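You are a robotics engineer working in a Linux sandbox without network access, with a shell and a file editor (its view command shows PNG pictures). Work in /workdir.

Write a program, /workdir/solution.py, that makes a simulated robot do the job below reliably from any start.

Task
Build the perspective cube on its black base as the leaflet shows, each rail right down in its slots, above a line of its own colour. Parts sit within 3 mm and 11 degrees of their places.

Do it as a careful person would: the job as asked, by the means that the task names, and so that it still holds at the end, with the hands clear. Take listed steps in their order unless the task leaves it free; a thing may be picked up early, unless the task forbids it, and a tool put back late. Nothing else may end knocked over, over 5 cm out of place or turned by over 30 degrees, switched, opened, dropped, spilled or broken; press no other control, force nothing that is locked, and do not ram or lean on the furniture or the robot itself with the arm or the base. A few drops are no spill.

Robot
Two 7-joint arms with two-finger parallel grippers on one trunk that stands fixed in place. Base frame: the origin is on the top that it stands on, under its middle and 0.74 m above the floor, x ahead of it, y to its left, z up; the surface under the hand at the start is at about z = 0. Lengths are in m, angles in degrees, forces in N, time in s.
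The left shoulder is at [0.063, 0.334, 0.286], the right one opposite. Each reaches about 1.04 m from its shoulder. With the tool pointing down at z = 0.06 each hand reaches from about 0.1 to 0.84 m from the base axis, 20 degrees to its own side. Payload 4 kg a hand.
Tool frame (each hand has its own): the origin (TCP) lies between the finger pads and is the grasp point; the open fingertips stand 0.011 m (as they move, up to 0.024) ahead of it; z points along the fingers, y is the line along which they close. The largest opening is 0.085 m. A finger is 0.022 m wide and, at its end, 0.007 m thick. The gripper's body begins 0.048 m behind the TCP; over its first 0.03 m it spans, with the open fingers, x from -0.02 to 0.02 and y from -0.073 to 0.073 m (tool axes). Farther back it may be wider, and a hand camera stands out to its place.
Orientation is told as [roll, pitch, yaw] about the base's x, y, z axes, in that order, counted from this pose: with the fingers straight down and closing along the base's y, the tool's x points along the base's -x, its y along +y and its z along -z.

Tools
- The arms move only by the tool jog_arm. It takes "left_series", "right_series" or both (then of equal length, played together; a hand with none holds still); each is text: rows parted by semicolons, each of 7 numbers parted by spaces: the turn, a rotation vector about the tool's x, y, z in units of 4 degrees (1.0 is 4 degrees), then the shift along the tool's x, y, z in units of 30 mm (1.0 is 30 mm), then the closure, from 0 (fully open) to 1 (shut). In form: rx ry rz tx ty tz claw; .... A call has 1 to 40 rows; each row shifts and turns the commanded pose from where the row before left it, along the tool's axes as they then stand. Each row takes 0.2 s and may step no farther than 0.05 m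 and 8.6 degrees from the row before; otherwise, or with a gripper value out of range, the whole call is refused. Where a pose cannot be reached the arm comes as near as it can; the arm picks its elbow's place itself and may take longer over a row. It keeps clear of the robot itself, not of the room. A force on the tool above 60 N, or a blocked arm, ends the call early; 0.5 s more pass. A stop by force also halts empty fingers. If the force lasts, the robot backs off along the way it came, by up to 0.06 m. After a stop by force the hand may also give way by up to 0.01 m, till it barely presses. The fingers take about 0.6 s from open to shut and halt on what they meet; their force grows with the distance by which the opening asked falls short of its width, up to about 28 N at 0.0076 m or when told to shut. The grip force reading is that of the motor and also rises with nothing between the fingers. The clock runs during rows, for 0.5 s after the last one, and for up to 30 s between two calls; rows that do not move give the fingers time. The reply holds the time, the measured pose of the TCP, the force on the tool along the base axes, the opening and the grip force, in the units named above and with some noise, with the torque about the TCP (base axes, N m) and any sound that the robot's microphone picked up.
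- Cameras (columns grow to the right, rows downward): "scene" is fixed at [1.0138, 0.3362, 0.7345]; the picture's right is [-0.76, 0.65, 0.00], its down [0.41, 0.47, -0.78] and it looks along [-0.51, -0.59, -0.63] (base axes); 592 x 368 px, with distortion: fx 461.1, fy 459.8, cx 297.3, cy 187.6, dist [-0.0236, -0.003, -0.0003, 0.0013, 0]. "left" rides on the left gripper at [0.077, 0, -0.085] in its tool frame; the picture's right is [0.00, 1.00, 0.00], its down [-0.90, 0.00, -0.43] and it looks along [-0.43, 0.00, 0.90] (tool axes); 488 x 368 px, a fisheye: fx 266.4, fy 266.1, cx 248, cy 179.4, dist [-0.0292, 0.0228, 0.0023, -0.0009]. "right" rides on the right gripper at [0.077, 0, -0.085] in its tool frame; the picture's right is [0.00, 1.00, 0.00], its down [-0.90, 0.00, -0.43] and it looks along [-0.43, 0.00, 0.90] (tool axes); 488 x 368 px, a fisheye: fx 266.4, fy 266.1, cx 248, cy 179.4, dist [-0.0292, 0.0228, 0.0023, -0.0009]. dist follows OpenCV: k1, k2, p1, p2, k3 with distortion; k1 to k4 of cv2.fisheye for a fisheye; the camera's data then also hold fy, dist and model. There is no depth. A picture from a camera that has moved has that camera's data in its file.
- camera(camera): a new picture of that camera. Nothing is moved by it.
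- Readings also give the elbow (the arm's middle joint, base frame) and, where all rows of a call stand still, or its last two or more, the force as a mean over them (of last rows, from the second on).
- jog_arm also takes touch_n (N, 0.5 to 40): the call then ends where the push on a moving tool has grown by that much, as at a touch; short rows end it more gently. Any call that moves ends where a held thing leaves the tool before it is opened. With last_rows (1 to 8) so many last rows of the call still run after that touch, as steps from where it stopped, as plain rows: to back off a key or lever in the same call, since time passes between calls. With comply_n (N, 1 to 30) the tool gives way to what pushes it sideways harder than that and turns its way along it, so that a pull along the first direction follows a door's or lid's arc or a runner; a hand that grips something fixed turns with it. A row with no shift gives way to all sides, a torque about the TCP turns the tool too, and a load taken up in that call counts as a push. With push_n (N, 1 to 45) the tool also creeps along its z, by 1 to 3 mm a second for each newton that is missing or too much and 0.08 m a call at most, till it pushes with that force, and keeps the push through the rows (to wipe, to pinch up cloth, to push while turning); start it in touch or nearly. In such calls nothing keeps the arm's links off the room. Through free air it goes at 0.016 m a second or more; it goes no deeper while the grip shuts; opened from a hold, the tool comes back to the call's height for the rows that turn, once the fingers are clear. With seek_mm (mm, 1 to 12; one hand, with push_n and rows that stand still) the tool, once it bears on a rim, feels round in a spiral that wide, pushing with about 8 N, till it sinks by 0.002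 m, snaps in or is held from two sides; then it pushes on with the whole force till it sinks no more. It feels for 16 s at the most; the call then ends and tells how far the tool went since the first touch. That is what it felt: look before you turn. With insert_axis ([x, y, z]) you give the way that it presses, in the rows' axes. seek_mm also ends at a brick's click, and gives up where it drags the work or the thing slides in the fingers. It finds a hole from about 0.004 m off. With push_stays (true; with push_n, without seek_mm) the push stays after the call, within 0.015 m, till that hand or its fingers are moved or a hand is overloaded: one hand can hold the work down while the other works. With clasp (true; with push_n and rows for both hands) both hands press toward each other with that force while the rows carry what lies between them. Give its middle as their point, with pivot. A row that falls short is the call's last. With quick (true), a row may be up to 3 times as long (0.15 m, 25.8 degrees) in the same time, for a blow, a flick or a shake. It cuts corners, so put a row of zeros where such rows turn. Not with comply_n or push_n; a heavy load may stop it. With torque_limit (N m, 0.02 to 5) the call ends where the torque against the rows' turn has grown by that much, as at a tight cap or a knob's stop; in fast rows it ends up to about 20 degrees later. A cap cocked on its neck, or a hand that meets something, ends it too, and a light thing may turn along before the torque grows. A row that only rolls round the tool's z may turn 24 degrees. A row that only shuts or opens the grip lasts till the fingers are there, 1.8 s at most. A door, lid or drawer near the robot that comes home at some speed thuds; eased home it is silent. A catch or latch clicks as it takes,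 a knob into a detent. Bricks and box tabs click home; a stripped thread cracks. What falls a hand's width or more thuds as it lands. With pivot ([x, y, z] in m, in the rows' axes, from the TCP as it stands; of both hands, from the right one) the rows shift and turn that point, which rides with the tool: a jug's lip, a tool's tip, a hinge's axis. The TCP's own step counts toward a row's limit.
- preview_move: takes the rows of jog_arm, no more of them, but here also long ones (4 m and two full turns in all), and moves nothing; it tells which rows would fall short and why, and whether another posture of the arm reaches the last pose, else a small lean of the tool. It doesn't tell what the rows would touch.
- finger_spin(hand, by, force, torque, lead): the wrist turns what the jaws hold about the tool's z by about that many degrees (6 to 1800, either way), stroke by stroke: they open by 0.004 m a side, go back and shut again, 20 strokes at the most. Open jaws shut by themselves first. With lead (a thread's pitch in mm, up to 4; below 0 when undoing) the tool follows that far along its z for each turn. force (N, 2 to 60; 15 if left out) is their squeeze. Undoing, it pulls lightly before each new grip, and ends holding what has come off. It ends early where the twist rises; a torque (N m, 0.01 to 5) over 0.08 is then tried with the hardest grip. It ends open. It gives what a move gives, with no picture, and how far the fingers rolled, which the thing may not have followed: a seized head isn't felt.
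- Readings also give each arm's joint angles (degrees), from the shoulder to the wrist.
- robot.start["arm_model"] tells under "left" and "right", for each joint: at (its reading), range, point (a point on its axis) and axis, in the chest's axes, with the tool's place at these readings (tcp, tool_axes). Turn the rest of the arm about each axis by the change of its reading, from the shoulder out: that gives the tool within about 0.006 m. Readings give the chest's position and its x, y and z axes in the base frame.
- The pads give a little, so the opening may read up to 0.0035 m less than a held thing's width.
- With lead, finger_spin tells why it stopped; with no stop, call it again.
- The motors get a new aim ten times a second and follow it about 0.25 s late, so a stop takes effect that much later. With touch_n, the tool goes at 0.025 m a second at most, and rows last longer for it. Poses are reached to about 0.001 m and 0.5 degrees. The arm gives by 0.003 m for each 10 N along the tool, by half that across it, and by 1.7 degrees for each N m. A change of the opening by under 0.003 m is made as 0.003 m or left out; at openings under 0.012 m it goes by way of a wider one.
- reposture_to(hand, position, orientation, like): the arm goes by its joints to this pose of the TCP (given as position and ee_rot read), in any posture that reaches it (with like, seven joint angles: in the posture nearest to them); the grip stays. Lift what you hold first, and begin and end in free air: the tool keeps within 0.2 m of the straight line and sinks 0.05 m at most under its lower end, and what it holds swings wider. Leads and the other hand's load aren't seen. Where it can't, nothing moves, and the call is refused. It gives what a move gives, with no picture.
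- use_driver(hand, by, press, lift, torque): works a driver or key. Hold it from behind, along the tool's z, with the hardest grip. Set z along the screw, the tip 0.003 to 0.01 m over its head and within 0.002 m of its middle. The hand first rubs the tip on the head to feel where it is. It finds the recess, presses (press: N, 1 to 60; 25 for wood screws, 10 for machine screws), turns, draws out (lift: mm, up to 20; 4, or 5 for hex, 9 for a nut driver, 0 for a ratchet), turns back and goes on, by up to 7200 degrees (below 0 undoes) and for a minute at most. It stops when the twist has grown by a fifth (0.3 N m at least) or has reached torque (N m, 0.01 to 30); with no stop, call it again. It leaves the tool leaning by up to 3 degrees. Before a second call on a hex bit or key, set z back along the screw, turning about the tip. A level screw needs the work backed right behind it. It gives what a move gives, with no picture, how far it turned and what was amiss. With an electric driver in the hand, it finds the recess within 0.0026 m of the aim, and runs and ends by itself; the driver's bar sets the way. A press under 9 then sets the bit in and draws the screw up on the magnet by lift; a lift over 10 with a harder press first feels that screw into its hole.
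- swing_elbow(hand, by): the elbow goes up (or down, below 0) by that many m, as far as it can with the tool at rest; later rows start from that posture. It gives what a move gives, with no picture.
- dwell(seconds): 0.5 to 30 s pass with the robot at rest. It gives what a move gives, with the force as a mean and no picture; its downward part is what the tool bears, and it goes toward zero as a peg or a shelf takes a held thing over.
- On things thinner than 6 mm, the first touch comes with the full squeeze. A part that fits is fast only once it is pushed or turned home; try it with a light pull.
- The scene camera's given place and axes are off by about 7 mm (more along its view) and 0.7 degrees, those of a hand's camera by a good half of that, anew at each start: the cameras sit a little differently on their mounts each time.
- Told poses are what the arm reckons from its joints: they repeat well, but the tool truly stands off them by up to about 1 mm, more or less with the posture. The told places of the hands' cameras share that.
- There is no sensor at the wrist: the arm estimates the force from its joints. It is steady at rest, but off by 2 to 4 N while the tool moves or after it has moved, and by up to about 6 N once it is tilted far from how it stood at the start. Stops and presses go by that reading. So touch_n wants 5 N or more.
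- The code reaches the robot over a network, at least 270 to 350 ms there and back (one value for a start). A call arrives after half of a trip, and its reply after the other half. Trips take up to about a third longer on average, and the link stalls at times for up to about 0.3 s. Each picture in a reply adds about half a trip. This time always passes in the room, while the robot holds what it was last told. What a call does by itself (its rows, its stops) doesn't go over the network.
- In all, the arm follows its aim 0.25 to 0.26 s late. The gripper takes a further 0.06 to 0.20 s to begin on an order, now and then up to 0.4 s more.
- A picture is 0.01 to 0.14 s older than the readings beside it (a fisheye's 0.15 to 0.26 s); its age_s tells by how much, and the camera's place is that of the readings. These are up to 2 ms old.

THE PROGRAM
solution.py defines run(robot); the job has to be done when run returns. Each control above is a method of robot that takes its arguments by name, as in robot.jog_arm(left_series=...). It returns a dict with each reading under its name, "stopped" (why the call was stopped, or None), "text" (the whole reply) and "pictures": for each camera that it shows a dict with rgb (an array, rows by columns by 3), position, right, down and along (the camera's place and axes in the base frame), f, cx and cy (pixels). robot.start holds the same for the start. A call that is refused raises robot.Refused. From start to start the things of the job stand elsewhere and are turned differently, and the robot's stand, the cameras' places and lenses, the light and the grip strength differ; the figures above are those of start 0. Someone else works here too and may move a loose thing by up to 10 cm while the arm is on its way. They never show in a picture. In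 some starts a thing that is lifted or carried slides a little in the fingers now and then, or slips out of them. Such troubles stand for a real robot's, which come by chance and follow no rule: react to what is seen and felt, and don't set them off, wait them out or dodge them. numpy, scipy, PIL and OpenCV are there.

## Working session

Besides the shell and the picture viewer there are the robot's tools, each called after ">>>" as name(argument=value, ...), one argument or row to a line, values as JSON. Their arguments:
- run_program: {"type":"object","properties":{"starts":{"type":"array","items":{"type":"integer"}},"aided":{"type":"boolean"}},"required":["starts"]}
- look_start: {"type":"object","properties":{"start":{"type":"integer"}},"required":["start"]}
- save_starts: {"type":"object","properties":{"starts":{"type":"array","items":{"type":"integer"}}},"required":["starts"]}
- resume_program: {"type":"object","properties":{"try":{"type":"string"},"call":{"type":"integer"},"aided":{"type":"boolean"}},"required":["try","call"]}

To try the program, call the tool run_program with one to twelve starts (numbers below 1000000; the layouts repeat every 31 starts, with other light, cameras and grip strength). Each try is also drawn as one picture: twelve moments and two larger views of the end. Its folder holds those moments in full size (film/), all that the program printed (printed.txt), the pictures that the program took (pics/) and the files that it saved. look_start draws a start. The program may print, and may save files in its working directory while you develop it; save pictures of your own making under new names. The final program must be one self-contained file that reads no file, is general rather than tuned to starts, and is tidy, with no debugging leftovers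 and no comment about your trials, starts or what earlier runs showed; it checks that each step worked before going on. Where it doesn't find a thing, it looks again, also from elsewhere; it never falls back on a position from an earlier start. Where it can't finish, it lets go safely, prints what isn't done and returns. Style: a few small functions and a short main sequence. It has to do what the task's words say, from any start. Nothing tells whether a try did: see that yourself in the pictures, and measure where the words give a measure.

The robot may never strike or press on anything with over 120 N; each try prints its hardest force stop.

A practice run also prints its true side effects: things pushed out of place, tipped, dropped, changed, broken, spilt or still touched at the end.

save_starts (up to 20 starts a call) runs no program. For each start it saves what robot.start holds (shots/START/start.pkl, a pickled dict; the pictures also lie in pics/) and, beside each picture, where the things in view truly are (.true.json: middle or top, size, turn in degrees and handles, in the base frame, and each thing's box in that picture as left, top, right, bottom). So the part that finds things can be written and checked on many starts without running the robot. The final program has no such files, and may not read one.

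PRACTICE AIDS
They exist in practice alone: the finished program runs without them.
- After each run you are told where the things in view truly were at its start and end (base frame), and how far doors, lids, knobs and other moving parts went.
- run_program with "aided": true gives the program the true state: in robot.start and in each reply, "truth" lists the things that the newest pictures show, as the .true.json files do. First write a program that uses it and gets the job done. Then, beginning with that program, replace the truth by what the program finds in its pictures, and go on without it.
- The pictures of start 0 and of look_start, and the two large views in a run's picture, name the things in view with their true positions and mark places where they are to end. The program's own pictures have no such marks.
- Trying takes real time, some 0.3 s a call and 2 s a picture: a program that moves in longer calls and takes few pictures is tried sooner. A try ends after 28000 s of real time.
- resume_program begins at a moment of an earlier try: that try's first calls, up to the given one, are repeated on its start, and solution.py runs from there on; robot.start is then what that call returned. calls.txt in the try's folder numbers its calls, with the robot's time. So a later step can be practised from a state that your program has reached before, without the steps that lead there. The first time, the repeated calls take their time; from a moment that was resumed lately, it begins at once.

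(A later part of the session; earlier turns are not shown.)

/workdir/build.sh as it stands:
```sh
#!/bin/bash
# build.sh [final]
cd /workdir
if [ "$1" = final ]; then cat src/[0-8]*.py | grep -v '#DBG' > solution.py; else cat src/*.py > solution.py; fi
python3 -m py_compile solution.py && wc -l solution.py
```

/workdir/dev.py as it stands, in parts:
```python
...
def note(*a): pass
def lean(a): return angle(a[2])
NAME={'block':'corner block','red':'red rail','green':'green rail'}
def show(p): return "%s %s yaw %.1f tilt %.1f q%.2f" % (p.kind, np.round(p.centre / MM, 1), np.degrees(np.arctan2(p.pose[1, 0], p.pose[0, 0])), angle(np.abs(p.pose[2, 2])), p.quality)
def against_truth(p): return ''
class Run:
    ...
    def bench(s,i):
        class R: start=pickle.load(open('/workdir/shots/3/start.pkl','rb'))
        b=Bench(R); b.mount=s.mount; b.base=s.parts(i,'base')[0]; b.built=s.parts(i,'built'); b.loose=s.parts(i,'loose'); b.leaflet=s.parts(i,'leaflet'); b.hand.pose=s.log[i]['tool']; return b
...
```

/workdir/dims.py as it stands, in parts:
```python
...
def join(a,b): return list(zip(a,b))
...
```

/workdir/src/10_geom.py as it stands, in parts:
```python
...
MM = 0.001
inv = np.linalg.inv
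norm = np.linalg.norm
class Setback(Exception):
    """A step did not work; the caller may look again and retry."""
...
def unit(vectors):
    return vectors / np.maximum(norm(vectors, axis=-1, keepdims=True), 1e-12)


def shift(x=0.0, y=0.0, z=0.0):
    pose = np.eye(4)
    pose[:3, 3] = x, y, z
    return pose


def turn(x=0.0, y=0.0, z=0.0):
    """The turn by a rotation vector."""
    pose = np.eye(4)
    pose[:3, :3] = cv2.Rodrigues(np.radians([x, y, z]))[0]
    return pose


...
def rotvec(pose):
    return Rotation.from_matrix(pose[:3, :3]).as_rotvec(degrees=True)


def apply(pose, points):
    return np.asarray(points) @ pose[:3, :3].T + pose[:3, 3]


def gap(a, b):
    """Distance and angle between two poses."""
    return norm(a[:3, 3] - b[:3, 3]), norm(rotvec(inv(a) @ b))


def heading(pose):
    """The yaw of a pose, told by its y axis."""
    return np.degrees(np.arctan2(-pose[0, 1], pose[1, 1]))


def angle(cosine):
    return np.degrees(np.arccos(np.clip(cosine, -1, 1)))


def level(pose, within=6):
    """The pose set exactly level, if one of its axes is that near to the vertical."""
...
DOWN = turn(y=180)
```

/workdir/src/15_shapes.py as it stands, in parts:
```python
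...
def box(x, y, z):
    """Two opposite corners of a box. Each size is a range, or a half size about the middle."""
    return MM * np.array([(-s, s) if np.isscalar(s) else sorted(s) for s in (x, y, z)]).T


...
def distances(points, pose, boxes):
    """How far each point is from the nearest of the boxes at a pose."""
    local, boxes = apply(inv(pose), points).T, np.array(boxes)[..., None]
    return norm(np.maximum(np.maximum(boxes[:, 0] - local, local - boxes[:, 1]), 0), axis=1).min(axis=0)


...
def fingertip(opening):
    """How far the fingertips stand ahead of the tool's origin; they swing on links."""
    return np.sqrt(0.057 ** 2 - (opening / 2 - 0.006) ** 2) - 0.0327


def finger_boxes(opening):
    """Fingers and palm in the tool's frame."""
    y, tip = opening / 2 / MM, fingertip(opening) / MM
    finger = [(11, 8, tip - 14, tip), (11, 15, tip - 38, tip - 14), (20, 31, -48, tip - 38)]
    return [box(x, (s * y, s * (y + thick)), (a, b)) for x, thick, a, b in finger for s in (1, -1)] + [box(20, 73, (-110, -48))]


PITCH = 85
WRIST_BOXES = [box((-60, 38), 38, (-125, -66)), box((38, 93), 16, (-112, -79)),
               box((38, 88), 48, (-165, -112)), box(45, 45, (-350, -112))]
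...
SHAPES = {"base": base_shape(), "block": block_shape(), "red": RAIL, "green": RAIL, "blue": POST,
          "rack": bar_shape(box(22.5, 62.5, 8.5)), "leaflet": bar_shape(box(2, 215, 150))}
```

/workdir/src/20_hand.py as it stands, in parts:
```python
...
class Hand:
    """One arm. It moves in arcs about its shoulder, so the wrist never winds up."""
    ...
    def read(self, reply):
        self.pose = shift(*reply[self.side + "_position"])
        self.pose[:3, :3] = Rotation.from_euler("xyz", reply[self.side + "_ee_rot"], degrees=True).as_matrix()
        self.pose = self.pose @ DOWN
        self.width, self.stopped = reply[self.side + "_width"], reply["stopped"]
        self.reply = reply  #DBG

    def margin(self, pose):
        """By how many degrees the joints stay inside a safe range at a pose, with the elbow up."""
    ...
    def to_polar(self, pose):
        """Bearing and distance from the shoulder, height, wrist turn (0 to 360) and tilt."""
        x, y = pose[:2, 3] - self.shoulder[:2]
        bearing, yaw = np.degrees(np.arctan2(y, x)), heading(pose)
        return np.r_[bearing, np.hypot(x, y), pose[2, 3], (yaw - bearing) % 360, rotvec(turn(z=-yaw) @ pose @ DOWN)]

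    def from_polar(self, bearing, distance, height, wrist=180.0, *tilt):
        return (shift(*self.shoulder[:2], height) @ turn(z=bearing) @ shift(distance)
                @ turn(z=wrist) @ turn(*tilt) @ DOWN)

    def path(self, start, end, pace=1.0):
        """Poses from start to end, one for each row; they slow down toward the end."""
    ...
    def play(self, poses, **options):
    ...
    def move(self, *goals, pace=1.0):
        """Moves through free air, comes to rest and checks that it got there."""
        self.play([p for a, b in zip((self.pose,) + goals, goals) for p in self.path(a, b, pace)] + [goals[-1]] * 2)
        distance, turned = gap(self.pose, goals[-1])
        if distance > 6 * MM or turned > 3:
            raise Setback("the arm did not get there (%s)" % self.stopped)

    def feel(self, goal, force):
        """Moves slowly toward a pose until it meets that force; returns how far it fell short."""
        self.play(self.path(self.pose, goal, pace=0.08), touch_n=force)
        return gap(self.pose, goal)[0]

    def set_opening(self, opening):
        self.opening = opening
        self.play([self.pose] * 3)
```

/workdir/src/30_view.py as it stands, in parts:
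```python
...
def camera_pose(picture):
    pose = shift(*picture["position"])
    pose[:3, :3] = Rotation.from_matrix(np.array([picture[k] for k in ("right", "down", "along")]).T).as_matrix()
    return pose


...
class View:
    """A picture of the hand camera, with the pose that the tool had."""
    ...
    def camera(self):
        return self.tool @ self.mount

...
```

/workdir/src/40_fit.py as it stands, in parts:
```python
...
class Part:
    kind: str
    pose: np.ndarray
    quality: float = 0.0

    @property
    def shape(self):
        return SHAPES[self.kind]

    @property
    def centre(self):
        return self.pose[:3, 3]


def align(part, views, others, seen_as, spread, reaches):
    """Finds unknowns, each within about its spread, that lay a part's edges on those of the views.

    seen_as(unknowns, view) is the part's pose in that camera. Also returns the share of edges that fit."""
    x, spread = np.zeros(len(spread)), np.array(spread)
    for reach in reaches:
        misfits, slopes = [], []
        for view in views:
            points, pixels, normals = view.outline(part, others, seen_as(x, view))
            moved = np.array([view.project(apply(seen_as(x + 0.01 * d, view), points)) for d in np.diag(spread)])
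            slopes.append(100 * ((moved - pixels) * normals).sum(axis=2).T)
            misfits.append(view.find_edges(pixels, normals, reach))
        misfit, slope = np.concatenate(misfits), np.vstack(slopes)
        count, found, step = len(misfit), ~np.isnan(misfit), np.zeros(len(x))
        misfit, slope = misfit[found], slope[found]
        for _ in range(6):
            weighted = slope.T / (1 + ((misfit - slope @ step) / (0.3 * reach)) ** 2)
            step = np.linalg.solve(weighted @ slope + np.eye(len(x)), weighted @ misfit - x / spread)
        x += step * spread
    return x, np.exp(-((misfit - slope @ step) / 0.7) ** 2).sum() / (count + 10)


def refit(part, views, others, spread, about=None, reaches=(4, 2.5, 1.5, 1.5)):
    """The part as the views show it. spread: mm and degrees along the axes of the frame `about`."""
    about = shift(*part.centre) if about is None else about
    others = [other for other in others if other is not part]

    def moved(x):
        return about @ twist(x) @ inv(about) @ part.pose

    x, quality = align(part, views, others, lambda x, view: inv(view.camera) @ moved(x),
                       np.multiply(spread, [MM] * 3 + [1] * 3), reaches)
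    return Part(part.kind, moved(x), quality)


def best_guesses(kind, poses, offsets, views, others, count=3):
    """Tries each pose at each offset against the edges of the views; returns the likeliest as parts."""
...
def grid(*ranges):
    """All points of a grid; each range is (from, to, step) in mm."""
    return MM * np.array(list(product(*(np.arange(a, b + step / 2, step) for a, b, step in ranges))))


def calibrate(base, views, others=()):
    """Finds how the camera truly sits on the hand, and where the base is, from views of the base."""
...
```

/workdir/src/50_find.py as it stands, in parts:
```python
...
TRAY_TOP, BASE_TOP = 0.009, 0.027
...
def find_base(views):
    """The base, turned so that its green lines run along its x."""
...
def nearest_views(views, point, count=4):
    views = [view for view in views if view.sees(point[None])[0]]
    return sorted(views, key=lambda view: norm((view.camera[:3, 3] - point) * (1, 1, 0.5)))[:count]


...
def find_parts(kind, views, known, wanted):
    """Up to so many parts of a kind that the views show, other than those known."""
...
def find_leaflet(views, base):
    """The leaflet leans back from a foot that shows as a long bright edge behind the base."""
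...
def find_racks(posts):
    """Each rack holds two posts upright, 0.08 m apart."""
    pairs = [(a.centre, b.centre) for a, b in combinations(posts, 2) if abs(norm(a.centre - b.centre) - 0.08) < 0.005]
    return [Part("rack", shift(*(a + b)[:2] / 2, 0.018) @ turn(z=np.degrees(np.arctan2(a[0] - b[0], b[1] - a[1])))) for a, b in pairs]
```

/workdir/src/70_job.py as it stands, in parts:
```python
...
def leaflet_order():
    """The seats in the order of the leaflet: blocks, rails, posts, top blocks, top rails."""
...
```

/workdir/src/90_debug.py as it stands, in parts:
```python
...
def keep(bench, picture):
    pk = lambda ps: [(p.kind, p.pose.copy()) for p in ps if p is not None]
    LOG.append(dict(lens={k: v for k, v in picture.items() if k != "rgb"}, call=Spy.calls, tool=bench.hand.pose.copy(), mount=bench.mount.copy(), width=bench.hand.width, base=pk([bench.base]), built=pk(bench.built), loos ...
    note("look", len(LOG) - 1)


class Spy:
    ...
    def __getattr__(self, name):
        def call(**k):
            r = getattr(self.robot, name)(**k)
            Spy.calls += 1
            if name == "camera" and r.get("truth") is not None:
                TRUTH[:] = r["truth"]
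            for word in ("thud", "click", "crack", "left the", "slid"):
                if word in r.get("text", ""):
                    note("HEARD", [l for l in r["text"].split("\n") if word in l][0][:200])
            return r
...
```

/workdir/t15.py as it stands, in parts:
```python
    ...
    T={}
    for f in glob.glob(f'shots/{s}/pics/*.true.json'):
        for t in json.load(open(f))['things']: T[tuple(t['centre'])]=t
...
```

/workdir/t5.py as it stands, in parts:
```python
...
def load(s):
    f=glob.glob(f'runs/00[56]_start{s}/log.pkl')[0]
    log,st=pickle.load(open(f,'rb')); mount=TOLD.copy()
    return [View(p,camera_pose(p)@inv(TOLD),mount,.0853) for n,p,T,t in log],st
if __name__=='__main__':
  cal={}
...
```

```bash
cd /workdir && cp -r src src_v1 && python3 - <<'EOF'
p='src/20_hand.py'; s=open(p).read()
s=s.replace('''        distance, turned = gap(self.pose, goals[-1])
        if distance > 6 * MM''','''        if gap(self.pose, goals[-1])[0] > 2 * MM and not self.stopped:
            self.play(self.path(self.pose, goals[-1]) + [goals[-1]] * 2)
        distance, turned = gap(self.pose, goals[-1])
        if self.stopped or distance > 6 * MM''')
s=s.replace('''        self.reply = reply  #DBG
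''','''        self.reply = reply  #DBG
''')
open(p,'w').write(s)

p='src/50_find.py'; s=open(p).read()
open(p,'w').write(s)
EOF
cat > src/60_bench.py <<'EOF'


# ---------------------------------------------------------------- the bench: what is where, and safe moves

class Bench:
    """What the robot knows of the work, and the looks and moves that depend on it."""

    def __init__(self, robot):
        self.robot, self.hand, self.seats = robot, Hand(robot, "right"), leaflet_order()
        self.told_mount = inv(self.hand.pose) @ camera_pose(robot.start["pictures"]["right"])
        self.mount = self.told_mount.copy()
        self.base, self.loose, self.standing, self.spots = None, [], [], []
        self.held, self.in_hand, self.taken_from = None, None, None

    @property
    def built(self):
        return [seat.part for seat in self.seats if seat.part]

    @property
    def parts(self):
        return [self.base] * bool(self.base) + self.standing + self.built + self.loose

    def look(self):
        picture = self.robot.camera(camera="right")["pictures"]["right"]
        self.hand.pose = camera_pose(picture) @ inv(self.told_mount)
        keep(self, picture)  #DBG
        return View(picture, self.hand.pose, self.mount, self.hand.width)

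    def look_from(self, poses):
        views = []
        for pose in poses:
            self.hand.move(pose)
            views.append(self.look())
        return views

    def obstacles(self, *but):
        return np.vstack([np.zeros((0, 3))] + [apply(p.pose, p.shape.cloud) for p in self.parts if p not in but])

    def room(self, pose, opening, cloud):
        """The distance from the hand at a pose, and from what it holds, to a cloud of points."""
        near = cloud[distances(cloud, pose, [box(130, 110, (-350, 190))]) == 0]
        gaps = [distances(near, pose, finger_boxes(opening) + WRIST_BOXES)]
        if self.held:
            gaps.append(distances(near, pose @ self.in_hand, self.held.shape.boxes))
        lowest = min(apply(pose, list(product(*corners.T)))[:, 2].min() for corners in WRIST_BOXES)
        return min(np.min(gaps, initial=0.05), lowest - TRAY_TOP)

    def raised(self, pose, height):
        """The pose at another height, moved in or out as far as the arm's reach asks."""
        bearing, distance, _, *wrist = self.hand.to_polar(pose)
        poses = [self.hand.from_polar(bearing, distance + out, height, *wrist)
                 for step in np.arange(0, 0.2, 0.01) for out in (-step, step)]
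        return next((p for p in poses if self.hand.margin(p) > 0), poses[0])

    def route(self, start, goal):
        """Way points up, across and down, at the lowest height that keeps clear of everything."""
        hand, cloud = self.hand, self.obstacles()
        opening = max(hand.opening, hand.width)
        up, down = (min(0.012, 0.7 * self.room(pose, opening, cloud)) for pose in (start, goal))
        for height in np.arange(max(start[2, 3], goal[2, 3]), 0.48, 0.015):
            first, second = self.raised(start, height), self.raised(goal, height)
            if all(hand.margin(pose) > -4 and self.room(pose, opening, cloud) >= least
                   for a, b, least in ((first, second, 0.02), (start, first, up), (second, goal, down))
                   for pose in hand.path(a, b, pace=0.4)):
                return first, second, goal
        raise Setback("there is no clear way")

    def travel(self, goal):
        self.hand.move(*self.route(self.hand.pose, goal))


def overview(hand, height):
    """Tool poses from which the camera covers all that the arm can reach."""
    return ([hand.from_polar(bearing, 0.35, height) for bearing in (-64, -32, 0, 32, 64)]
            + [hand.from_polar(bearing, 0.51, height, 180, 0, 8, 0) for bearing in (56, 32, 6, -20, -44)])


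def locate_base(bench, views):
    """Finds the empty base and calibrates the camera on it, with closer looks from all sides."""
    base = find_base(views)
    if not base:
        raise Setback("the base was not found")
    calibrate(base, views)
    close = [shift(*base.centre[:2], z) @ turn(z=yaw) @ turn(y=pitch) @ DOWN @ shift(-0.025)
             for yaw, pitch, z in ((60, 0, 0.3), (130, -18, 0.15), (180, -8, 0.1), (230, -18, 0.15), (300, 0, 0.22))]
    calibrate(base, views + bench.look_from(close))
    bench.base, bench.standing = base, find_leaflet(views, base)
    note("base", show(bench.base), "mount", (bench.mount - bench.told_mount)[:3, 3] / MM)  #DBG


def take_stock(bench, views):
    """Checks the parts that were known, and looks for the others."""
    known = [refit(part, nearest_views(views, part.centre), bench.parts, (2, 2, 2, 3, 3, 3))
             for part in bench.built + bench.loose]
    note("again", *["%s %.2f/%.1f" % (a.kind, a.quality, norm(a.centre - b.centre) / MM) for a, b in zip(known, bench.built + bench.loose)])  #DBG
    parts = [part for part, old in zip(known, bench.built + bench.loose) if part.quality > (0.48 if old in bench.loose else 0.3)]
    for kind in ("blue", "red", "green", "block"):
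        missing = sum(seat.kind == kind for seat in bench.seats) - sum(part.kind == kind for part in parts)
        parts += find_parts(kind, views, [bench.base] + bench.standing + parts, missing) if missing else []
    for part in parts:
        part.pose = level(part.pose, 4)
    for seat in bench.seats:
        seat.part = next((seat.aligned(part, bench.base) for part in parts if seat.holds(part, bench.base)), None)
    bench.loose = [part for part in parts if part not in bench.built]
    for part in bench.loose:  #DBG
        note("found", show(part), against_truth(part))  #DBG


def survey(bench, height):
    """Looks over the whole bench from above."""
    hand = bench.hand
    hand.move(shift(z=0.04) @ hand.pose)
    hand.opening = hand.OPEN if hand.pose[2, 3] > 0.28 else hand.opening
    poses = overview(hand, height)
    bench.travel(poses[0])
    hand.opening = hand.OPEN
    views = bench.look_from(poses)
    if not bench.base:
        locate_base(bench, views)
    take_stock(bench, views)
    if not bench.spots:
        bench.standing += find_racks([part for part in bench.loose if part.kind == "blue"])
        bench.spots = [bench.base.centre] + [np.r_[part.centre[:2], TRAY_TOP] for part in bench.loose if part.kind in ("red", "green")]
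EOF
python3 - <<'EOF'
import numpy as np,pickle
for s in range(31):
    st=pickle.load(open(f'/workdir/shots/{s}/start.pkl','rb'))
    print(s,st['right_position'],st['right_ee_rot'],st['left_position'],st['left_ee_rot'])
EOF
```

```text
0 [0.427, -0.5645, 0.3164] [0.0, 0.0, 0.0] [0.4593, -0.0188, 0.363] [0.0, 0.0, 0.0]
1 [0.4249, -0.5092, 0.3074] [0.0, 0.0, 0.0] [0.4593, -0.0135, 0.3625] [0.1, 0.0, -0.2]
2 [0.4232, -0.562, 0.2913] [0.0, 0.0, 0.0] [0.3698, -0.0709, 0.3493] [-0.1, 0.0, 0.2]
3 [0.4695, -0.5885, 0.2923] [0.0, 0.0, 0.0] [0.3722, -0.0557, 0.2584] [0.0, 0.0, 0.0]
4 [0.4191, -0.4571, 0.2595] [0.0, 0.0, 0.1] [0.4594, -0.0033, 0.3637] [0.0, -0.1, -0.1]
5 [0.4876, -0.5785, 0.2792] [0.0, 0.0, 0.0] [0.4567, -0.0509, 0.3627] [0.1, 0.0, 0.0]
6 [0.4296, -0.4565, 0.2595] [0.1, 0.0, 0.0] [0.4567, -0.0549, 0.3631] [-0.1, 0.0, 0.0]
7 [0.3791, -0.4995, 0.3303] [0.0, 0.0, 0.0] [0.4597, -0.0149, 0.3633] [0.0, 0.0, 0.0]
8 [0.4416, -0.4647, 0.339] [0.0, -0.1, -0.1] [0.4601, -0.009, 0.3629] [-0.1, -0.1, -0.1]
9 [0.404, -0.4835, 0.3426] [0.0, 0.0, 0.0] [0.5418, -0.0395, 0.291] [0.0, 0.0, -0.1]
10 [0.4209, -0.5229, 0.2679] [0.0, -0.2, -0.1] [0.4518, -0.0884, 0.2988] [-0.1, 0.1, 0.1]
11 [0.3931, -0.541, 0.3616] [0.0, 0.0, 0.0] [0.4581, -0.0353, 0.363] [0.0, 0.0, 0.0]
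12 [0.4966, -0.5656, 0.2569] [-0.1, 0.0, 0.0] [0.4549, -0.0673, 0.3631] [-0.1, 0.0, 0.0]
13 [0.434, -0.5519, 0.254] [0.0, 0.1, 0.0] [0.4595, -0.0194, 0.3628] [0.0, 0.0, 0.0]
14 [0.4171, -0.4683, 0.2944] [0.1, 0.0, 0.0] [0.4519, -0.0854, 0.2556] [0.0, 0.0, 0.0]
15 [0.208, -0.7814, 0.2651] [0.0, -0.1, -0.1] [0.5376, -0.0764, 0.3094] [0.0, 0.0, -0.1]
16 [0.3903, -0.6033, 0.3605] [0.0, 0.0, 0.0] [0.4524, -0.0848, 0.2768] [-0.1, 0.0, 0.0]
17 [0.4614, -0.5953, 0.2548] [-0.2, 0.0, 0.0] [0.4538, -0.0734, 0.3631] [0.0, 0.0, 0.0]
18 [0.4331, -0.504, 0.3305] [0.0, 0.0, -0.1] [0.5386, -0.0726, 0.3075] [0.0, 0.0, 0.0]
19 [0.3771, -0.5012, 0.3229] [0.0, -0.1, 0.0] [0.4517, -0.0862, 0.2929] [0.0, 0.0, 0.0]
20 [0.4092, -0.4754, 0.3562] [0.0, 0.0, 0.0] [0.4568, -0.0538, 0.3635] [0.0, -0.1, -0.1]
21 [0.3733, -0.5035, 0.3339] [0.0, 0.0, 0.1] [0.5419, -0.0439, 0.2929] [-0.1, 0.0, 0.0]
22 [0.421, -0.5374, 0.3357] [0.0, 0.1, -0.1] [0.4566, -0.0532, 0.3625] [0.0, 0.0, 0.0]
23 [0.3895, -0.5038, 0.3157] [0.0, 0.0, 0.0] [0.4536, -0.0761, 0.3538] [0.0, 0.0, 0.0]
24 [0.4243, -0.6217, 0.2543] [-0.1, 0.0, 0.0] [0.5434, -0.02, 0.2795] [0.0, -0.1, 0.1]
25 [0.4509, -0.6025, 0.3] [0.0, 0.0, 0.0] [0.4592, -0.019, 0.3631] [0.0, 0.0, 0.0]
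26 [0.4442, -0.5386, 0.3285] [-0.1, 0.1, 0.0] [0.542, -0.0404, 0.2842] [0.0, -0.1, 0.0]
27 [0.4144, -0.4704, 0.2881] [0.1, 0.0, 0.0] [0.4547, -0.0725, 0.3633] [0.0, 0.0, -0.1]
28 [0.4054, -0.4783, 0.278] [0.1, 0.0, -0.1] [0.4548, -0.0665, 0.3633] [-0.1, 0.1, 0.1]
29 [0.3831, -0.5337, 0.3598] [0.0, 0.0, 0.0] [0.4599, -0.0092, 0.3631] [0.0, 0.0, 0.0]
30 [0.4003, -0.5169, 0.2896] [0.0, 0.0, 0.0] [0.4581, -0.0438, 0.3632] [0.0, 0.0, 0.0]
```

```bash
cd /workdir && python3 - <<'EOF'
p='src/60_bench.py'; s=open(p).read()
s=s.replace('''    hand.move(shift(z=0.04) @ hand.pose)
    hand.opening = hand.OPEN if hand.pose[2, 3] > 0.28 else hand.opening
    poses = overview(hand, height)
''','''    poses = overview(hand, height)
''').replace('''    hand = bench.hand
    poses = overview(hand, height)
    bench.travel(poses[0])
    hand.opening = hand.OPEN
''','''    poses = overview(bench.hand, height)
    bench.travel(poses[0])
    bench.hand.opening = Hand.OPEN
''')
s=s.replace("min(0.012, 0.7 * self.room(pose, opening, cloud)) for","min(0.012, 0.7 * self.room(pose, opening, cloud) - 0.001) for")
s=s.replace('''    for seat in bench.seats:
        seat.part = next((seat.aligned(part, bench.base) for part in parts if seat.holds(part, bench.base)), None)
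''','''    for seat in bench.seats:
        seat.part = None
        for part in parts:
            seat.accept(part, bench.base)
''')
open(p,'w').write(s)
EOF
cat > src/55_cube.py <<'EOF'


# ---------------------------------------------------------------- the cube

CUBE_TURNS = [turn(*vector) for vector in Rotation.create_group("O").as_rotvec(degrees=True)]
ALIKE = {"block": [turn()],
         "blue": [t for t in CUBE_TURNS if abs(t[2, 2]) > 0.5],
         **dict.fromkeys(("red", "green"), [t for t in CUBE_TURNS if abs(t[0, 0] * t[2, 2]) > 0.5])}


@dataclass(eq=False)
class Seat:
    """A place for a part. Its anchors are points on the parts of the seats that bear it."""
    name: str
    kind: str
    on_base: np.ndarray
    anchors: list = ()
    depth: float = 0.014
    part: Part = None

    def pose(self, base):
        pose = base.pose @ self.on_base
        if self.anchors:
            points = np.array([apply(seat.part.pose, MM * np.array(point)) for seat, point in self.anchors])
            pose[:2, 3] = points.mean(axis=0)[:2]
            if len(points) == 2:
                x, y, _ = points[1] - points[0]
                pose[:3, :3] = turn(z=np.degrees(np.arctan2(y, x)))[:3, :3]
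        return pose

    def accept(self, part, base):
        """Counts a part as built in if it sits here, right down."""
        target = base.pose @ self.on_base
        for pose in [part.pose @ way for way in ALIKE[self.kind] if part.kind == self.kind]:
            off = pose[:3, 3] - target[:3, 3]
            if norm(off[:2]) < 4.5 * MM and abs(off[2]) < 3.5 * MM and gap(pose, target)[1] < 9:
                self.part, part.pose = part, shift(z=-off[2]) @ level(pose, 2)


def leaflet_order():
    """The seats in the order of the leaflet: blocks, rails, posts, top blocks, top rails."""
    def at(k, x, z):
        return turn(z=90 * k) @ shift(x * MM, -PITCH * MM, z * MM)

    def rails(name, blocks, z):
        return [Seat("%s %s rail %d" % (name, kind, k // 2 + 1), kind, at(k, 0, z),
                     [(blocks[k], (15, 0, 0)), (blocks[(k + 1) % 4], (0, 15, 0))], 0.028)
                for k, kind in ((0, "green"), (2, "green"), (1, "red"), (3, "red"))]

    feet = [Seat("bottom block %d" % (k + 1), "block", at(k, -PITCH, 20)) for k in range(4)]
    posts = [Seat("post %d" % (k + 1), "blue", at(k, -PITCH, 105), [(feet[k], (0, 0, 20))]) for k in range(4)]
    tops = [Seat("top block %d" % (k + 1), "block", at(k, -PITCH, 190), [(posts[k], (0, 0, 75))]) for k in range(4)]
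    return feet + rails("bottom", feet, 20) + posts + tops + rails("top", tops, 190)
EOF
cat > src/65_grips.py <<'EOF'


# ---------------------------------------------------------------- choosing a part and a grip

HOVER, PLAY = 0.065, 0.010


def thickness(kind):
    return 0.040 if kind == "block" else 0.018


def bottom(kind, pose):
    return apply(pose, SHAPES[kind].cloud)[:, 2].min()


def grips(kind, pose):
    """Poses of the fingertips' middle, in a part's frame, that take it from above."""
    upright = max(CUBE_TURNS, key=lambda way: (pose @ way)[2, 2])
    half = np.abs(upright[:3, :3].T) @ SHAPES[kind].half
    return [upright @ shift(z=0.035 * (half[2] > 0.05)) @ turn(z=yaw) @ turn(y=pitch) @ DOWN
            for yaw in (0, 90, 180, 270) if half[1 - yaw // 90 % 2] < 0.03
            for pitch in (0, -10, -20, -30, -38, -45, 10, 20, 30, 45, 60)]


def tool_grip(kind, pose, tips):
    """The tool's pose on a part, as deep as the fingers can go without touching what it lies on."""
    corner = apply(pose @ tips, [(-0.011, 0, 0), (0.011, 0, 0)])[:, 2].min()
    spare = corner - bottom(kind, pose) - 0.003
    depth = min(0.001 if kind == "block" else 0.006, spare / max(-(pose @ tips)[2, 2], 0.3))
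    return tips @ shift(z=depth - fingertip(thickness(kind)))


def strain(bench, kind, tool, cloud):
    """How awkward it is to work at a tool pose; infinite where it can't be done."""
    tilt, poses = angle(-tool[2, 2]), (tool, shift(z=0.03) @ tool, tool @ shift(z=-HOVER))
    if tilt > 62 or abs(tool[2, 1]) > 0.5:
        return np.inf
    margin = min(map(bench.hand.margin, poses))
    room = min(bench.room(pose, thickness(kind) + PLAY, cloud) for pose in poses) if margin > 0 else 0
    if room < 0.001:
        return np.inf
    return tilt / 10 + tool[2, 0] + 2 * max(0, 1 - margin / 20) ** 2 + 8 * max(0, 1 - room / 0.02) ** 2


def choose(bench, kind, target, ways):
    """The loose part that is easiest to bring to a target pose, one of the ways round, and the grip for it."""
    cloud, best, choice = bench.obstacles(), np.inf, None
    sets = [(strain(bench, kind, target @ tool_grip(kind, target, tips), cloud), tips) for tips in grips(kind, target)]
    for part in [part for part in bench.loose if part.kind == kind]:
        cloud = bench.obstacles(part)
        for (cost, tips), way in product(sorted(sets, key=lambda entry: entry[0]), ways):
            if cost < best:
                grip = tool_grip(kind, part.pose @ way, tips)
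                cost += strain(bench, kind, part.pose @ way @ grip, cloud) + 3 * norm(part.centre - target[:3, 3]) + part.misses
                if cost < best:
                    best, choice = cost, (part, way, grip)
    if choice:  #DBG
        note("chose", show(choice[0]), "cost %.1f" % best, "pitch %.0f" % np.degrees(np.arcsin((target @ choice[2])[2, 0])), "yaw %.0f" % heading(target @ choice[2]))  #DBG
    return choice
EOF
cat > src/70_job.py <<'EOF'


# ---------------------------------------------------------------- picking and placing

def recheck(bench, part, view, spread):
    """A part as a close view shows it, sought around where it was last seen."""
    offsets = grid((-15, 15, 1), (-15, 15, 1), (0, 0, 1))
    others = [other for other in bench.parts if other is not part]
    guesses = [part] + best_guesses(part.kind, [part.pose], offsets, [view], others)
    return max((refit(guess, [view], others, spread) for guess in guesses), key=lambda fit: fit.quality)


def pick(bench, part, way, grip):
    hand, grip = bench.hand, way @ grip
    hand.opening = thickness(part.kind) + PLAY
    part.misses += 2
    bench.travel(part.pose @ grip @ shift(z=-HOVER))
    tilt = 0.3 if np.abs(part.pose[2, :3]).max() > 0.9999 else 3
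    seen = recheck(bench, part, bench.look(), (4, 4, 1, tilt, tilt, 4))
    note("pick", show(seen), "was", show(part), against_truth(seen))  #DBG
    if seen.quality < 0.45:
        raise Setback("the %s part is no longer there" % part.kind)
    part.pose = seen.pose
    hand.move(part.pose @ grip @ shift(z=0.008 - HOVER))
    if hand.feel(part.pose @ grip, 8) > 0.004:
        hand.move(part.pose @ grip @ shift(z=-HOVER))
        raise Setback("the fingers met something")
    hand.set_opening(0)
    bench.loose.remove(part)
    bench.held, bench.in_hand, bench.taken_from = part, inv(grip), part.pose
    check_hold(bench)
    hand.move(shift(z=0.035) @ hand.pose, pace=0.4)


def holding(bench):
    return bench.held and abs(bench.hand.width - thickness(bench.held.kind) + 0.001) < 0.004


def check_hold(bench):
    if not holding(bench):
        raise Setback("the %s part is not in the fingers" % bench.held.kind)


def measure_hold(bench, view):
    """Sees how the part sits in the fingers; it may have slid or swung between the pads."""
    part, tool = bench.held, view.tool
    part.pose = tool @ bench.in_hand
    pads = tool @ shift(z=0.015)
    swung = [pads @ turn(y=pitch) @ inv(pads) @ part.pose for pitch in range(-24, 25, 3)]
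    offsets = grid((-16, 16, 1), (0, 0, 1), (-10, 16, 1)) @ tool[:3, :3].T
    fits = [refit(guess, [view], [], (2, 0.3, 2, 0.3, 2, 0.3), about=pads)
            for guess in [part] + best_guesses(part.kind, swung, offsets, [view], [])]
    best = max(fits, key=lambda fit: fit.quality + 0.04 * (fit is fits[0]))
    note("hold q%.2f (%.2f) slid" % (best.quality, fits[0].quality), apply(inv(tool), best.centre) / MM - bench.in_hand[:3, 3] / MM, rotvec(inv(tool) @ best.pose @ inv(bench.in_hand)), against_truth(best))  #DBG
    if best.quality < 0.4:
        raise Setback("the %s part does not sit in the fingers as it should" % part.kind)
    part.pose, bench.in_hand = best.pose, inv(tool) @ best.pose


def measure_bearers(bench, seat, view):
    """Sees exactly where the parts are that the held part is to go on."""
    others = bench.parts + [bench.held]
    for part in [bearer.part for bearer, _ in seat.anchors] or [bench.base]:
        if part.kind == "blue":
            seen = refit(part, [view], others, (1, 1, 0.2, 1, 1, 2), about=shift(*apply(part.pose, (0, 0, -0.065))))
        else:
            seen = refit(part, [view], others, (1, 1, 0.2, 0.05, 0.05, 0.1 if part is bench.base else 2))
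        note("bearer", show(seen), "moved", (seen.centre - part.centre) / MM, against_truth(seen))  #DBG
        if seen.quality > 0.4:
            part.pose = seen.pose


def lower(bench, seat, way):
    """Lowers the held part into a seat; returns how far above it the part has stopped."""
    hand = bench.hand
    tool = seat.pose(bench.base) @ inv(bench.in_hand @ way)
    back = -unit(tool[:3, 0] * (1, 1, 0)) * (0.01 if len(seat.anchors) == 2 else 0.025)
    bench.travel(shift(*back[:2], seat.depth + 0.025) @ tool)
    check_hold(bench)
    view = bench.look()
    measure_hold(bench, view)
    measure_bearers(bench, seat, view)
    tool = seat.pose(bench.base) @ inv(bench.in_hand @ way)
    hand.move(shift(z=seat.depth + 0.012) @ tool, shift(z=seat.depth + 0.005) @ tool)
    hand.feel(shift(z=-0.006) @ tool, 12)
    check_hold(bench)
    note("short %.1f" % ((hand.pose[2, 3] - tool[2, 3]) / MM))  #DBG
    return hand.pose[2, 3] - tool[2, 3]


def release(bench):
    """Lets go of the held part, draws back and sees where it has come to rest."""
    hand, part = bench.hand, bench.held
    part.pose, bench.held = hand.pose @ bench.in_hand, None
    bench.loose.append(part)
    hand.set_opening(thickness(part.kind) + 2 * PLAY)
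    hand.move(shift(z=HOVER) @ hand.pose, pace=0.6)
    seen = recheck(bench, part, bench.look(), (2, 2, 2, 1, 1, 3))
    note("placed", show(seen), "moved", (seen.centre - part.centre) / MM, against_truth(seen))  #DBG
    part.pose, part.quality = seen.pose, seen.quality
    return part


def fill(bench, seat):
    """Brings a part into a seat and checks that it sits there."""
    choice = choose(bench, seat.kind, seat.pose(bench.base), ALIKE[seat.kind])
    if not choice:
        raise Setback("no %s part lies so that it can be put in" % seat.kind)
    pick(bench, *choice)
    for _ in range(3):
        short = lower(bench, seat, choice[1])
        if short < 0.003:
            break
        bench.hand.move(shift(z=max(seat.depth + 0.012 - short, 0.005)) @ bench.hand.pose, pace=0.3)
    else:
        raise Setback("it does not go in")
    part = release(bench)
    if part.quality > 0.45:
        seat.accept(part, bench.base)
    if not seat.part:
        raise Setback("it is not seen in its place")
    bench.loose.remove(part)


def free_hand(bench):
    """Puts back what the hand still holds, where it was taken from."""
    if holding(bench):
        lower(bench, Seat("", bench.held.kind, inv(bench.base.pose) @ bench.taken_from), turn())
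        release(bench)
    elif bench.held:
        bench.held = None
        bench.hand.set_opening(max(bench.hand.width + PLAY, 0.03))
EOF
cat > src/80_main.py <<'EOF'


# ---------------------------------------------------------------- the job

def build(bench):
    """Fills the seats in order, and looks over the whole at the end."""
    for seat in bench.seats:
        if not seat.part:
            note("=====", seat.name)  #DBG
            fill(bench, seat)


def run(robot):
    left, bench = Hand(robot, "left"), Bench(robot)
    left.move(left.from_polar(15, 0.36, 0.4, 60))
    for attempt in range(6):
        try:
            free_hand(bench)
            survey(bench, 0.32 + 0.02 * (attempt % 3))
            if all(seat.part for seat in bench.seats):
                break
            build(bench)
        except (Setback, robot.Refused) as setback:
            print("Setback:", setback)
            note("SETBACK", setback)  #DBG
    print("Not done:", ", ".join(seat.name for seat in bench.seats if not seat.part) or "nothing")
EOF
python3 - <<'EOF'
p='/workdir/src/40_fit.py'; s=open(p).read()
s=s.replace("    quality: float = 0.0\n","    quality: float = 0.0\n    misses: int = 0\n")
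s=s.replace("return Part(part.kind, moved(x), quality)","return Part(part.kind, moved(x), quality, part.misses)")
s=s.replace('''        misfit, slope = np.concatenate(misfits), np.vstack(slopes)''','''        misfit, slope = np.concatenate(misfits), np.vstack(slopes)''')
s=s.replace("        misfits, slopes = [], []\n","        misfits, slopes = [np.zeros(0)], [np.zeros((0, len(x)))]\n")
open(p,'w').write(s)
p='/workdir/src/90_debug.py'; s=open(p).read()
s=s.replace("leaflet=pk(bench.leaflet)","leaflet=pk(bench.standing)")
s=s.replace('''            for word in ("thud", "click", "crack", "left the", "slid"):''','''            for word in ("thud", "click", "crack", "left the", "leaves", "slid", "slip"):''')
open(p,'w').write(s)
EOF
./build.sh
cat > sim.py <<'EOF'
# offline planning check on all layouts, with true places and an ideal arm
exec(open('dev.py').read())
import json
notes=[]
def note(*a): notes.append(' '.join(map(str,a)))
def layout(s):
    T={}
    for f in glob.glob(f'shots/{s}/pics/*.true.json'):
        for t in json.load(open(f))['things']: T[tuple(t['centre'])]=t
    T=list(T.values()); K={v:k for k,v in NAME.items()}
    class R: start=pickle.load(open(f'shots/{s}/start.pkl','rb'))
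    b=Bench(R); G=[t for t in T if t['name']=='green rail']
    bx=max(t['centre'][0] for t in G)-.155; by=np.median([t['centre'][1] for t in G])-.235
    b.base=Part('base',shift(bx,by,.027))
    b.loose=[Part(K[t['name']],shift(*t['centre'])@turn(z=t['yaw'])) for t in T]+[Part('blue',shift(bx-.095,by+y,.092)) for y in(-.27,-.19,.19,.27)]
    b.standing=find_racks([p for p in b.loose if p.kind=='blue'])+[Part('leaflet',shift(bx-.285,by-.31,.129)@turn(y=-31))]
    b.spots=[b.base.centre]+[np.r_[p.centre[:2],TRAY_TOP] for p in b.loose if p.kind in('red','green')]
    b.hand.pose=b.hand.from_polar(0,.35,.32)
    return b
def step(b,seat):
    h=b.hand; tg=seat.pose(b.base); c=choose(b,seat.kind,tg,ALIKE[seat.kind])
    if not c: return 'NOGRIP'
    part,way,grip=c; h.opening=h.width=thickness(seat.kind)+PLAY
    try:
        r=b.route(h.pose,part.pose@way@grip@shift(z=-HOVER)); h.pose=shift(z=.035)@part.pose@way@grip
        b.loose.remove(part); b.held=part; b.in_hand=inv(way@grip); h.opening=0; h.width=thickness(seat.kind)
        tool=tg@grip; back=-unit(tool[:3,0]*(1,1,0))*(0.01 if len(seat.anchors)==2 else .025)
        r2=b.route(h.pose,shift(*back[:2],seat.depth+.025)@tool)
    except Setback as e:
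        return 'NOWAY'+str(bool(b.held))
    finally:
        if part in b.loose: b.loose.remove(part)
        b.held=None; part.pose=tg; seat.part=part; h.pose=shift(z=HOVER)@tg@grip
    n=notes[-1].split(); return '%s/%s'%(n[n.index('cost')+1],n[n.index('pitch')+1])
if __name__=='__main__':
  for s in map(int,sys.argv[1:]):
    b=layout(s); t=time.time(); out=[]
    for seat in b.seats:
        r=step(b,seat); out.append(r)
        if r=='NOGRIP': break
    print(s,'x%.2f'%b.base.centre[0],' '.join(out),'%.0fs'%(time.time()-t),flush=True)
EOF
(OMP_NUM_THREADS=1 python3 sim.py $(seq 0 15) > v/o1.txt 2>&1 &  OMP_NUM_THREADS=1 python3 sim.py $(seq 16 30) > v/o2.txt 2>&1; wait); cat v/o1.txt v/o2.txt
```

```text
984 solution.py
0 x0.39 2.6/-0 0.9/-0 0.9/-0 1.2/-0 1.9/-0 1.4/-0 1.6/-0 2.9/-0 0.3/-0 0.8/-0 0.6/-0 0.6/-0 1.1/-0 1.0/-0 1.0/-0 1.0/-0 1.1/-0 0.9/-0 1.2/-0 1.2/-0 6s
1 x0.34 4.1/-10 0.8/-0 0.8/-0 2.5/-0 2.3/-0 1.5/-0 1.6/-0 5.8/-20 1.1/-0 1.0/-0 0.8/-0 1.7/-0 1.1/-0 1.5/-0 1.1/-0 3.5/-0 1.1/-0 0.9/-0 0.9/-0 1.7/-0 6s
2 x0.39 2.1/-0 0.8/-0 0.8/-0 1.6/-0 1.9/-0 1.4/-0 1.6/-0 3.4/-0 0.3/-0 0.8/-0 0.6/-0 0.6/-0 1.1/-0 1.0/-0 1.0/-0 1.0/-0 1.1/-0 0.9/-0 1.2/-0 1.0/-0 6s
3 x0.39 2.2/-0 0.9/-0 0.8/-0 1.8/-0 1.9/-0 1.4/-0 1.6/-0 3.4/-0 0.3/-0 0.8/-0 0.6/-0 0.6/-0 1.3/-0 1.6/-0 1.2/-0 4.9/-0 1.1/-0 0.9/-0 1.2/-0 1.0/-0 6s
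4 x0.34 3.7/-10 0.9/-0 0.8/-0 3.1/-10 2.3/-0 1.7/-0 1.6/-0 11.1/-30 0.7/-0 0.8/-0 0.6/-0 0.7/-0 1.0/-0 1.1/-0 1.1/-0 1.1/-0 1.2/-0 0.9/-0 1.2/-0 1.3/-0 5s
5 x0.39 2.2/-0 0.9/-0 0.8/-0 1.6/-0 1.9/-0 1.4/-0 1.6/-0 3.2/-0 0.3/-0 0.8/-0 0.6/-0 0.6/-0 1.1/-0 1.1/-0 1.1/-0 1.4/-0 1.1/-0 0.9/-0 0.9/-0 NOGRIP 5s
6 x0.39 2.4/-0 1.0/-0 0.8/-0 1.7/-0 1.9/-0 1.4/-0 1.6/-0 4.7/-10 0.3/-0 0.8/-0 0.6/-0 0.6/-0 1.0/-0 1.0/-0 1.0/-0 0.9/-0 1.1/-0 0.9/-0 0.9/-0 1.0/-0 6s
7 x0.29 5.9/-20 1.0/-0 0.9/-0 5.0/-20 3.5/-10 2.9/-0 1.8/-0 NOGRIP 2s
8 x0.39 2.3/-0 0.8/-0 0.8/-0 1.7/-0 1.9/-0 1.4/-0 1.6/-0 4.7/-10 0.3/-0 0.8/-0 0.6/-0 0.6/-0 1.0/-0 1.0/-0 1.0/-0 1.1/-0 1.1/-0 0.9/-0 0.9/-0 1.0/-0 5s
9 x0.39 2.2/-0 0.9/-0 0.9/-0 1.7/-0 1.9/-0 1.4/-0 1.6/-0 3.6/-0 0.3/-0 0.8/-0 0.6/-0 0.6/-0 1.1/-0 1.0/-0 1.1/-0 1.3/-0 1.1/-0 0.9/-0 1.2/-0 1.0/-0 5s
10 x0.29 5.4/-20 1.0/-0 0.9/-0 5.1/-20 3.5/-10 2.8/-0 1.8/-0 NOGRIP 2s
11 x0.34 4.0/-10 0.9/-0 0.8/-0 2.6/-0 2.3/-0 1.5/-0 1.6/-0 5.8/-20 1.1/-0 1.0/-0 0.8/-0 1.7/-0 1.0/-0 1.3/-0 1.1/-0 1.3/-0 1.1/-0 0.9/-0 0.9/-0 1.7/-0 6s
12 x0.39 2.1/-0 0.8/-0 0.9/-0 1.6/-0 1.9/-0 1.4/-0 1.6/-0 3.4/-0 0.3/-0 0.8/-0 0.6/-0 0.6/-0 1.0/-0 1.0/-0 1.1/-0 1.7/-0 1.1/-0 0.9/-0 1.2/-0 1.0/-0 6s
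13 x0.39 2.2/-0 0.9/-0 0.8/-0 1.6/-0 1.9/-0 1.4/-0 1.6/-0 3.4/-0 0.3/-0 0.8/-0 0.6/-0 0.6/-0 1.0/-0 1.5/-0 2.5/-0 1.1/-0 1.1/-0 0.9/-0 1.2/-0 1.0/-0 6s
14 x0.39 2.3/-0 0.9/-0 0.8/-0 1.7/-0 1.9/-0 1.4/-0 1.6/-0 4.5/-10 0.3/-0 0.8/-0 0.6/-0 0.6/-0 1.2/-0 1.5/-0 1.2/-0 2.6/-0 1.1/-0 0.9/-0 0.9/-0 2.7/-0 5s
15 x0.29 5.2/-20 0.9/-0 0.9/-0 4.9/-20 3.5/-10 2.7/-0 1.8/-0 NOGRIP 2s
16 x0.29 5.3/-20 1.0/-0 0.9/-0 5.2/-20 3.5/-10 2.8/-0 1.8/-0 NOGRIP 2s
17 x0.29 5.3/-20 1.0/-0 1.0/-0 5.4/-20 3.5/-10 2.8/-0 1.8/-0 NOGRIP 2s
18 x0.34 4.3/-10 0.9/-0 0.8/-0 2.5/-0 2.3/-0 1.5/-0 1.6/-0 5.8/-20 1.1/-0 1.0/-0 0.8/-0 1.7/-0 1.1/-0 1.3/-0 1.0/-0 1.1/-0 1.1/-0 0.9/-0 0.9/-0 1.7/-0 6s
19 x0.39 2.3/-0 0.9/-0 0.9/-0 1.6/-0 1.9/-0 1.4/-0 1.6/-0 3.5/-0 0.3/-0 0.8/-0 0.6/-0 0.6/-0 1.0/-0 1.0/-0 1.1/-0 1.1/-0 1.1/-0 0.9/-0 1.2/-0 1.0/-0 5s
20 x0.39 2.3/-0 0.8/-0 0.8/-0 1.9/-0 1.9/-0 1.4/-0 1.6/-0 3.6/-0 0.3/-0 0.8/-0 0.6/-0 0.6/-0 1.1/-0 1.1/-0 1.1/-0 0.9/-0 1.1/-0 0.9/-0 1.2/-0 1.0/-0 6s
21 x0.29 6.0/-20 0.9/-0 0.9/-0 5.2/-20 3.5/-10 2.9/-0 1.8/-0 NOGRIP 2s
22 x0.34 4.0/-10 1.4/-0 0.9/-0 2.5/-0 2.3/-0 1.5/-0 1.6/-0 5.8/-20 1.1/-0 1.0/-0 0.8/-0 1.7/-0 1.2/-0 1.5/-0 1.5/-0 1.6/-0 1.1/-0 0.9/-0 0.9/-0 1.7/-0 6s
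23 x0.39 2.2/-0 0.9/-0 0.8/-0 1.6/-0 1.9/-0 1.4/-0 1.6/-0 3.5/-0 0.3/-0 0.8/-0 0.6/-0 0.6/-0 1.1/-0 1.0/-0 1.0/-0 1.0/-0 1.1/-0 0.9/-0 1.2/-0 1.0/-0 5s
24 x0.29 5.3/-20 0.9/-0 1.0/-0 5.1/-20 3.5/-10 2.7/-0 1.8/-0 NOGRIP 2s
25 x0.29 5.7/-20 1.0/-0 1.0/-0 5.1/-20 3.5/-10 2.8/-0 1.8/-0 NOGRIP 2s
26 x0.39 2.2/-0 0.8/-0 0.8/-0 1.5/-0 1.9/-0 1.4/-0 1.6/-0 3.5/-0 0.3/-0 0.8/-0 0.6/-0 0.6/-0 1.1/-0 1.1/-0 1.1/-0 1.0/-0 1.1/-0 0.9/-0 1.2/-0 1.0/-0 6s
27 x0.29 5.7/-20 1.0/-0 0.9/-0 5.0/-20 3.5/-10 3.0/-0 1.8/-0 NOGRIP 2s
28 x0.39 2.2/-0 0.9/-0 0.9/-0 1.7/-0 1.9/-0 1.4/-0 1.6/-0 3.6/-0 0.3/-0 0.8/-0 0.6/-0 0.6/-0 1.1/-0 1.1/-0 1.1/-0 1.2/-0 1.1/-0 0.9/-0 1.2/-0 1.0/-0 5s
29 x0.39 2.1/-0 0.9/-0 0.9/-0 1.6/-0 1.9/-0 1.4/-0 1.6/-0 3.5/-0 0.3/-0 0.8/-0 0.6/-0 0.6/-0 1.1/-0 1.1/-0 1.1/-0 1.1/-0 1.1/-0 0.9/-0 1.2/-0 1.0/-0 6s
30 x0.39 2.2/-0 0.9/-0 0.8/-0 1.7/-0 1.9/-0 1.4/-0 1.6/-0 3.5/-0 0.3/-0 0.8/-0 0.6/-0 0.6/-0 1.2/-0 1.3/-0 1.1/-0 1.0/-0 1.1/-0 0.9/-0 1.2/-0 1.0/-0 5s
```

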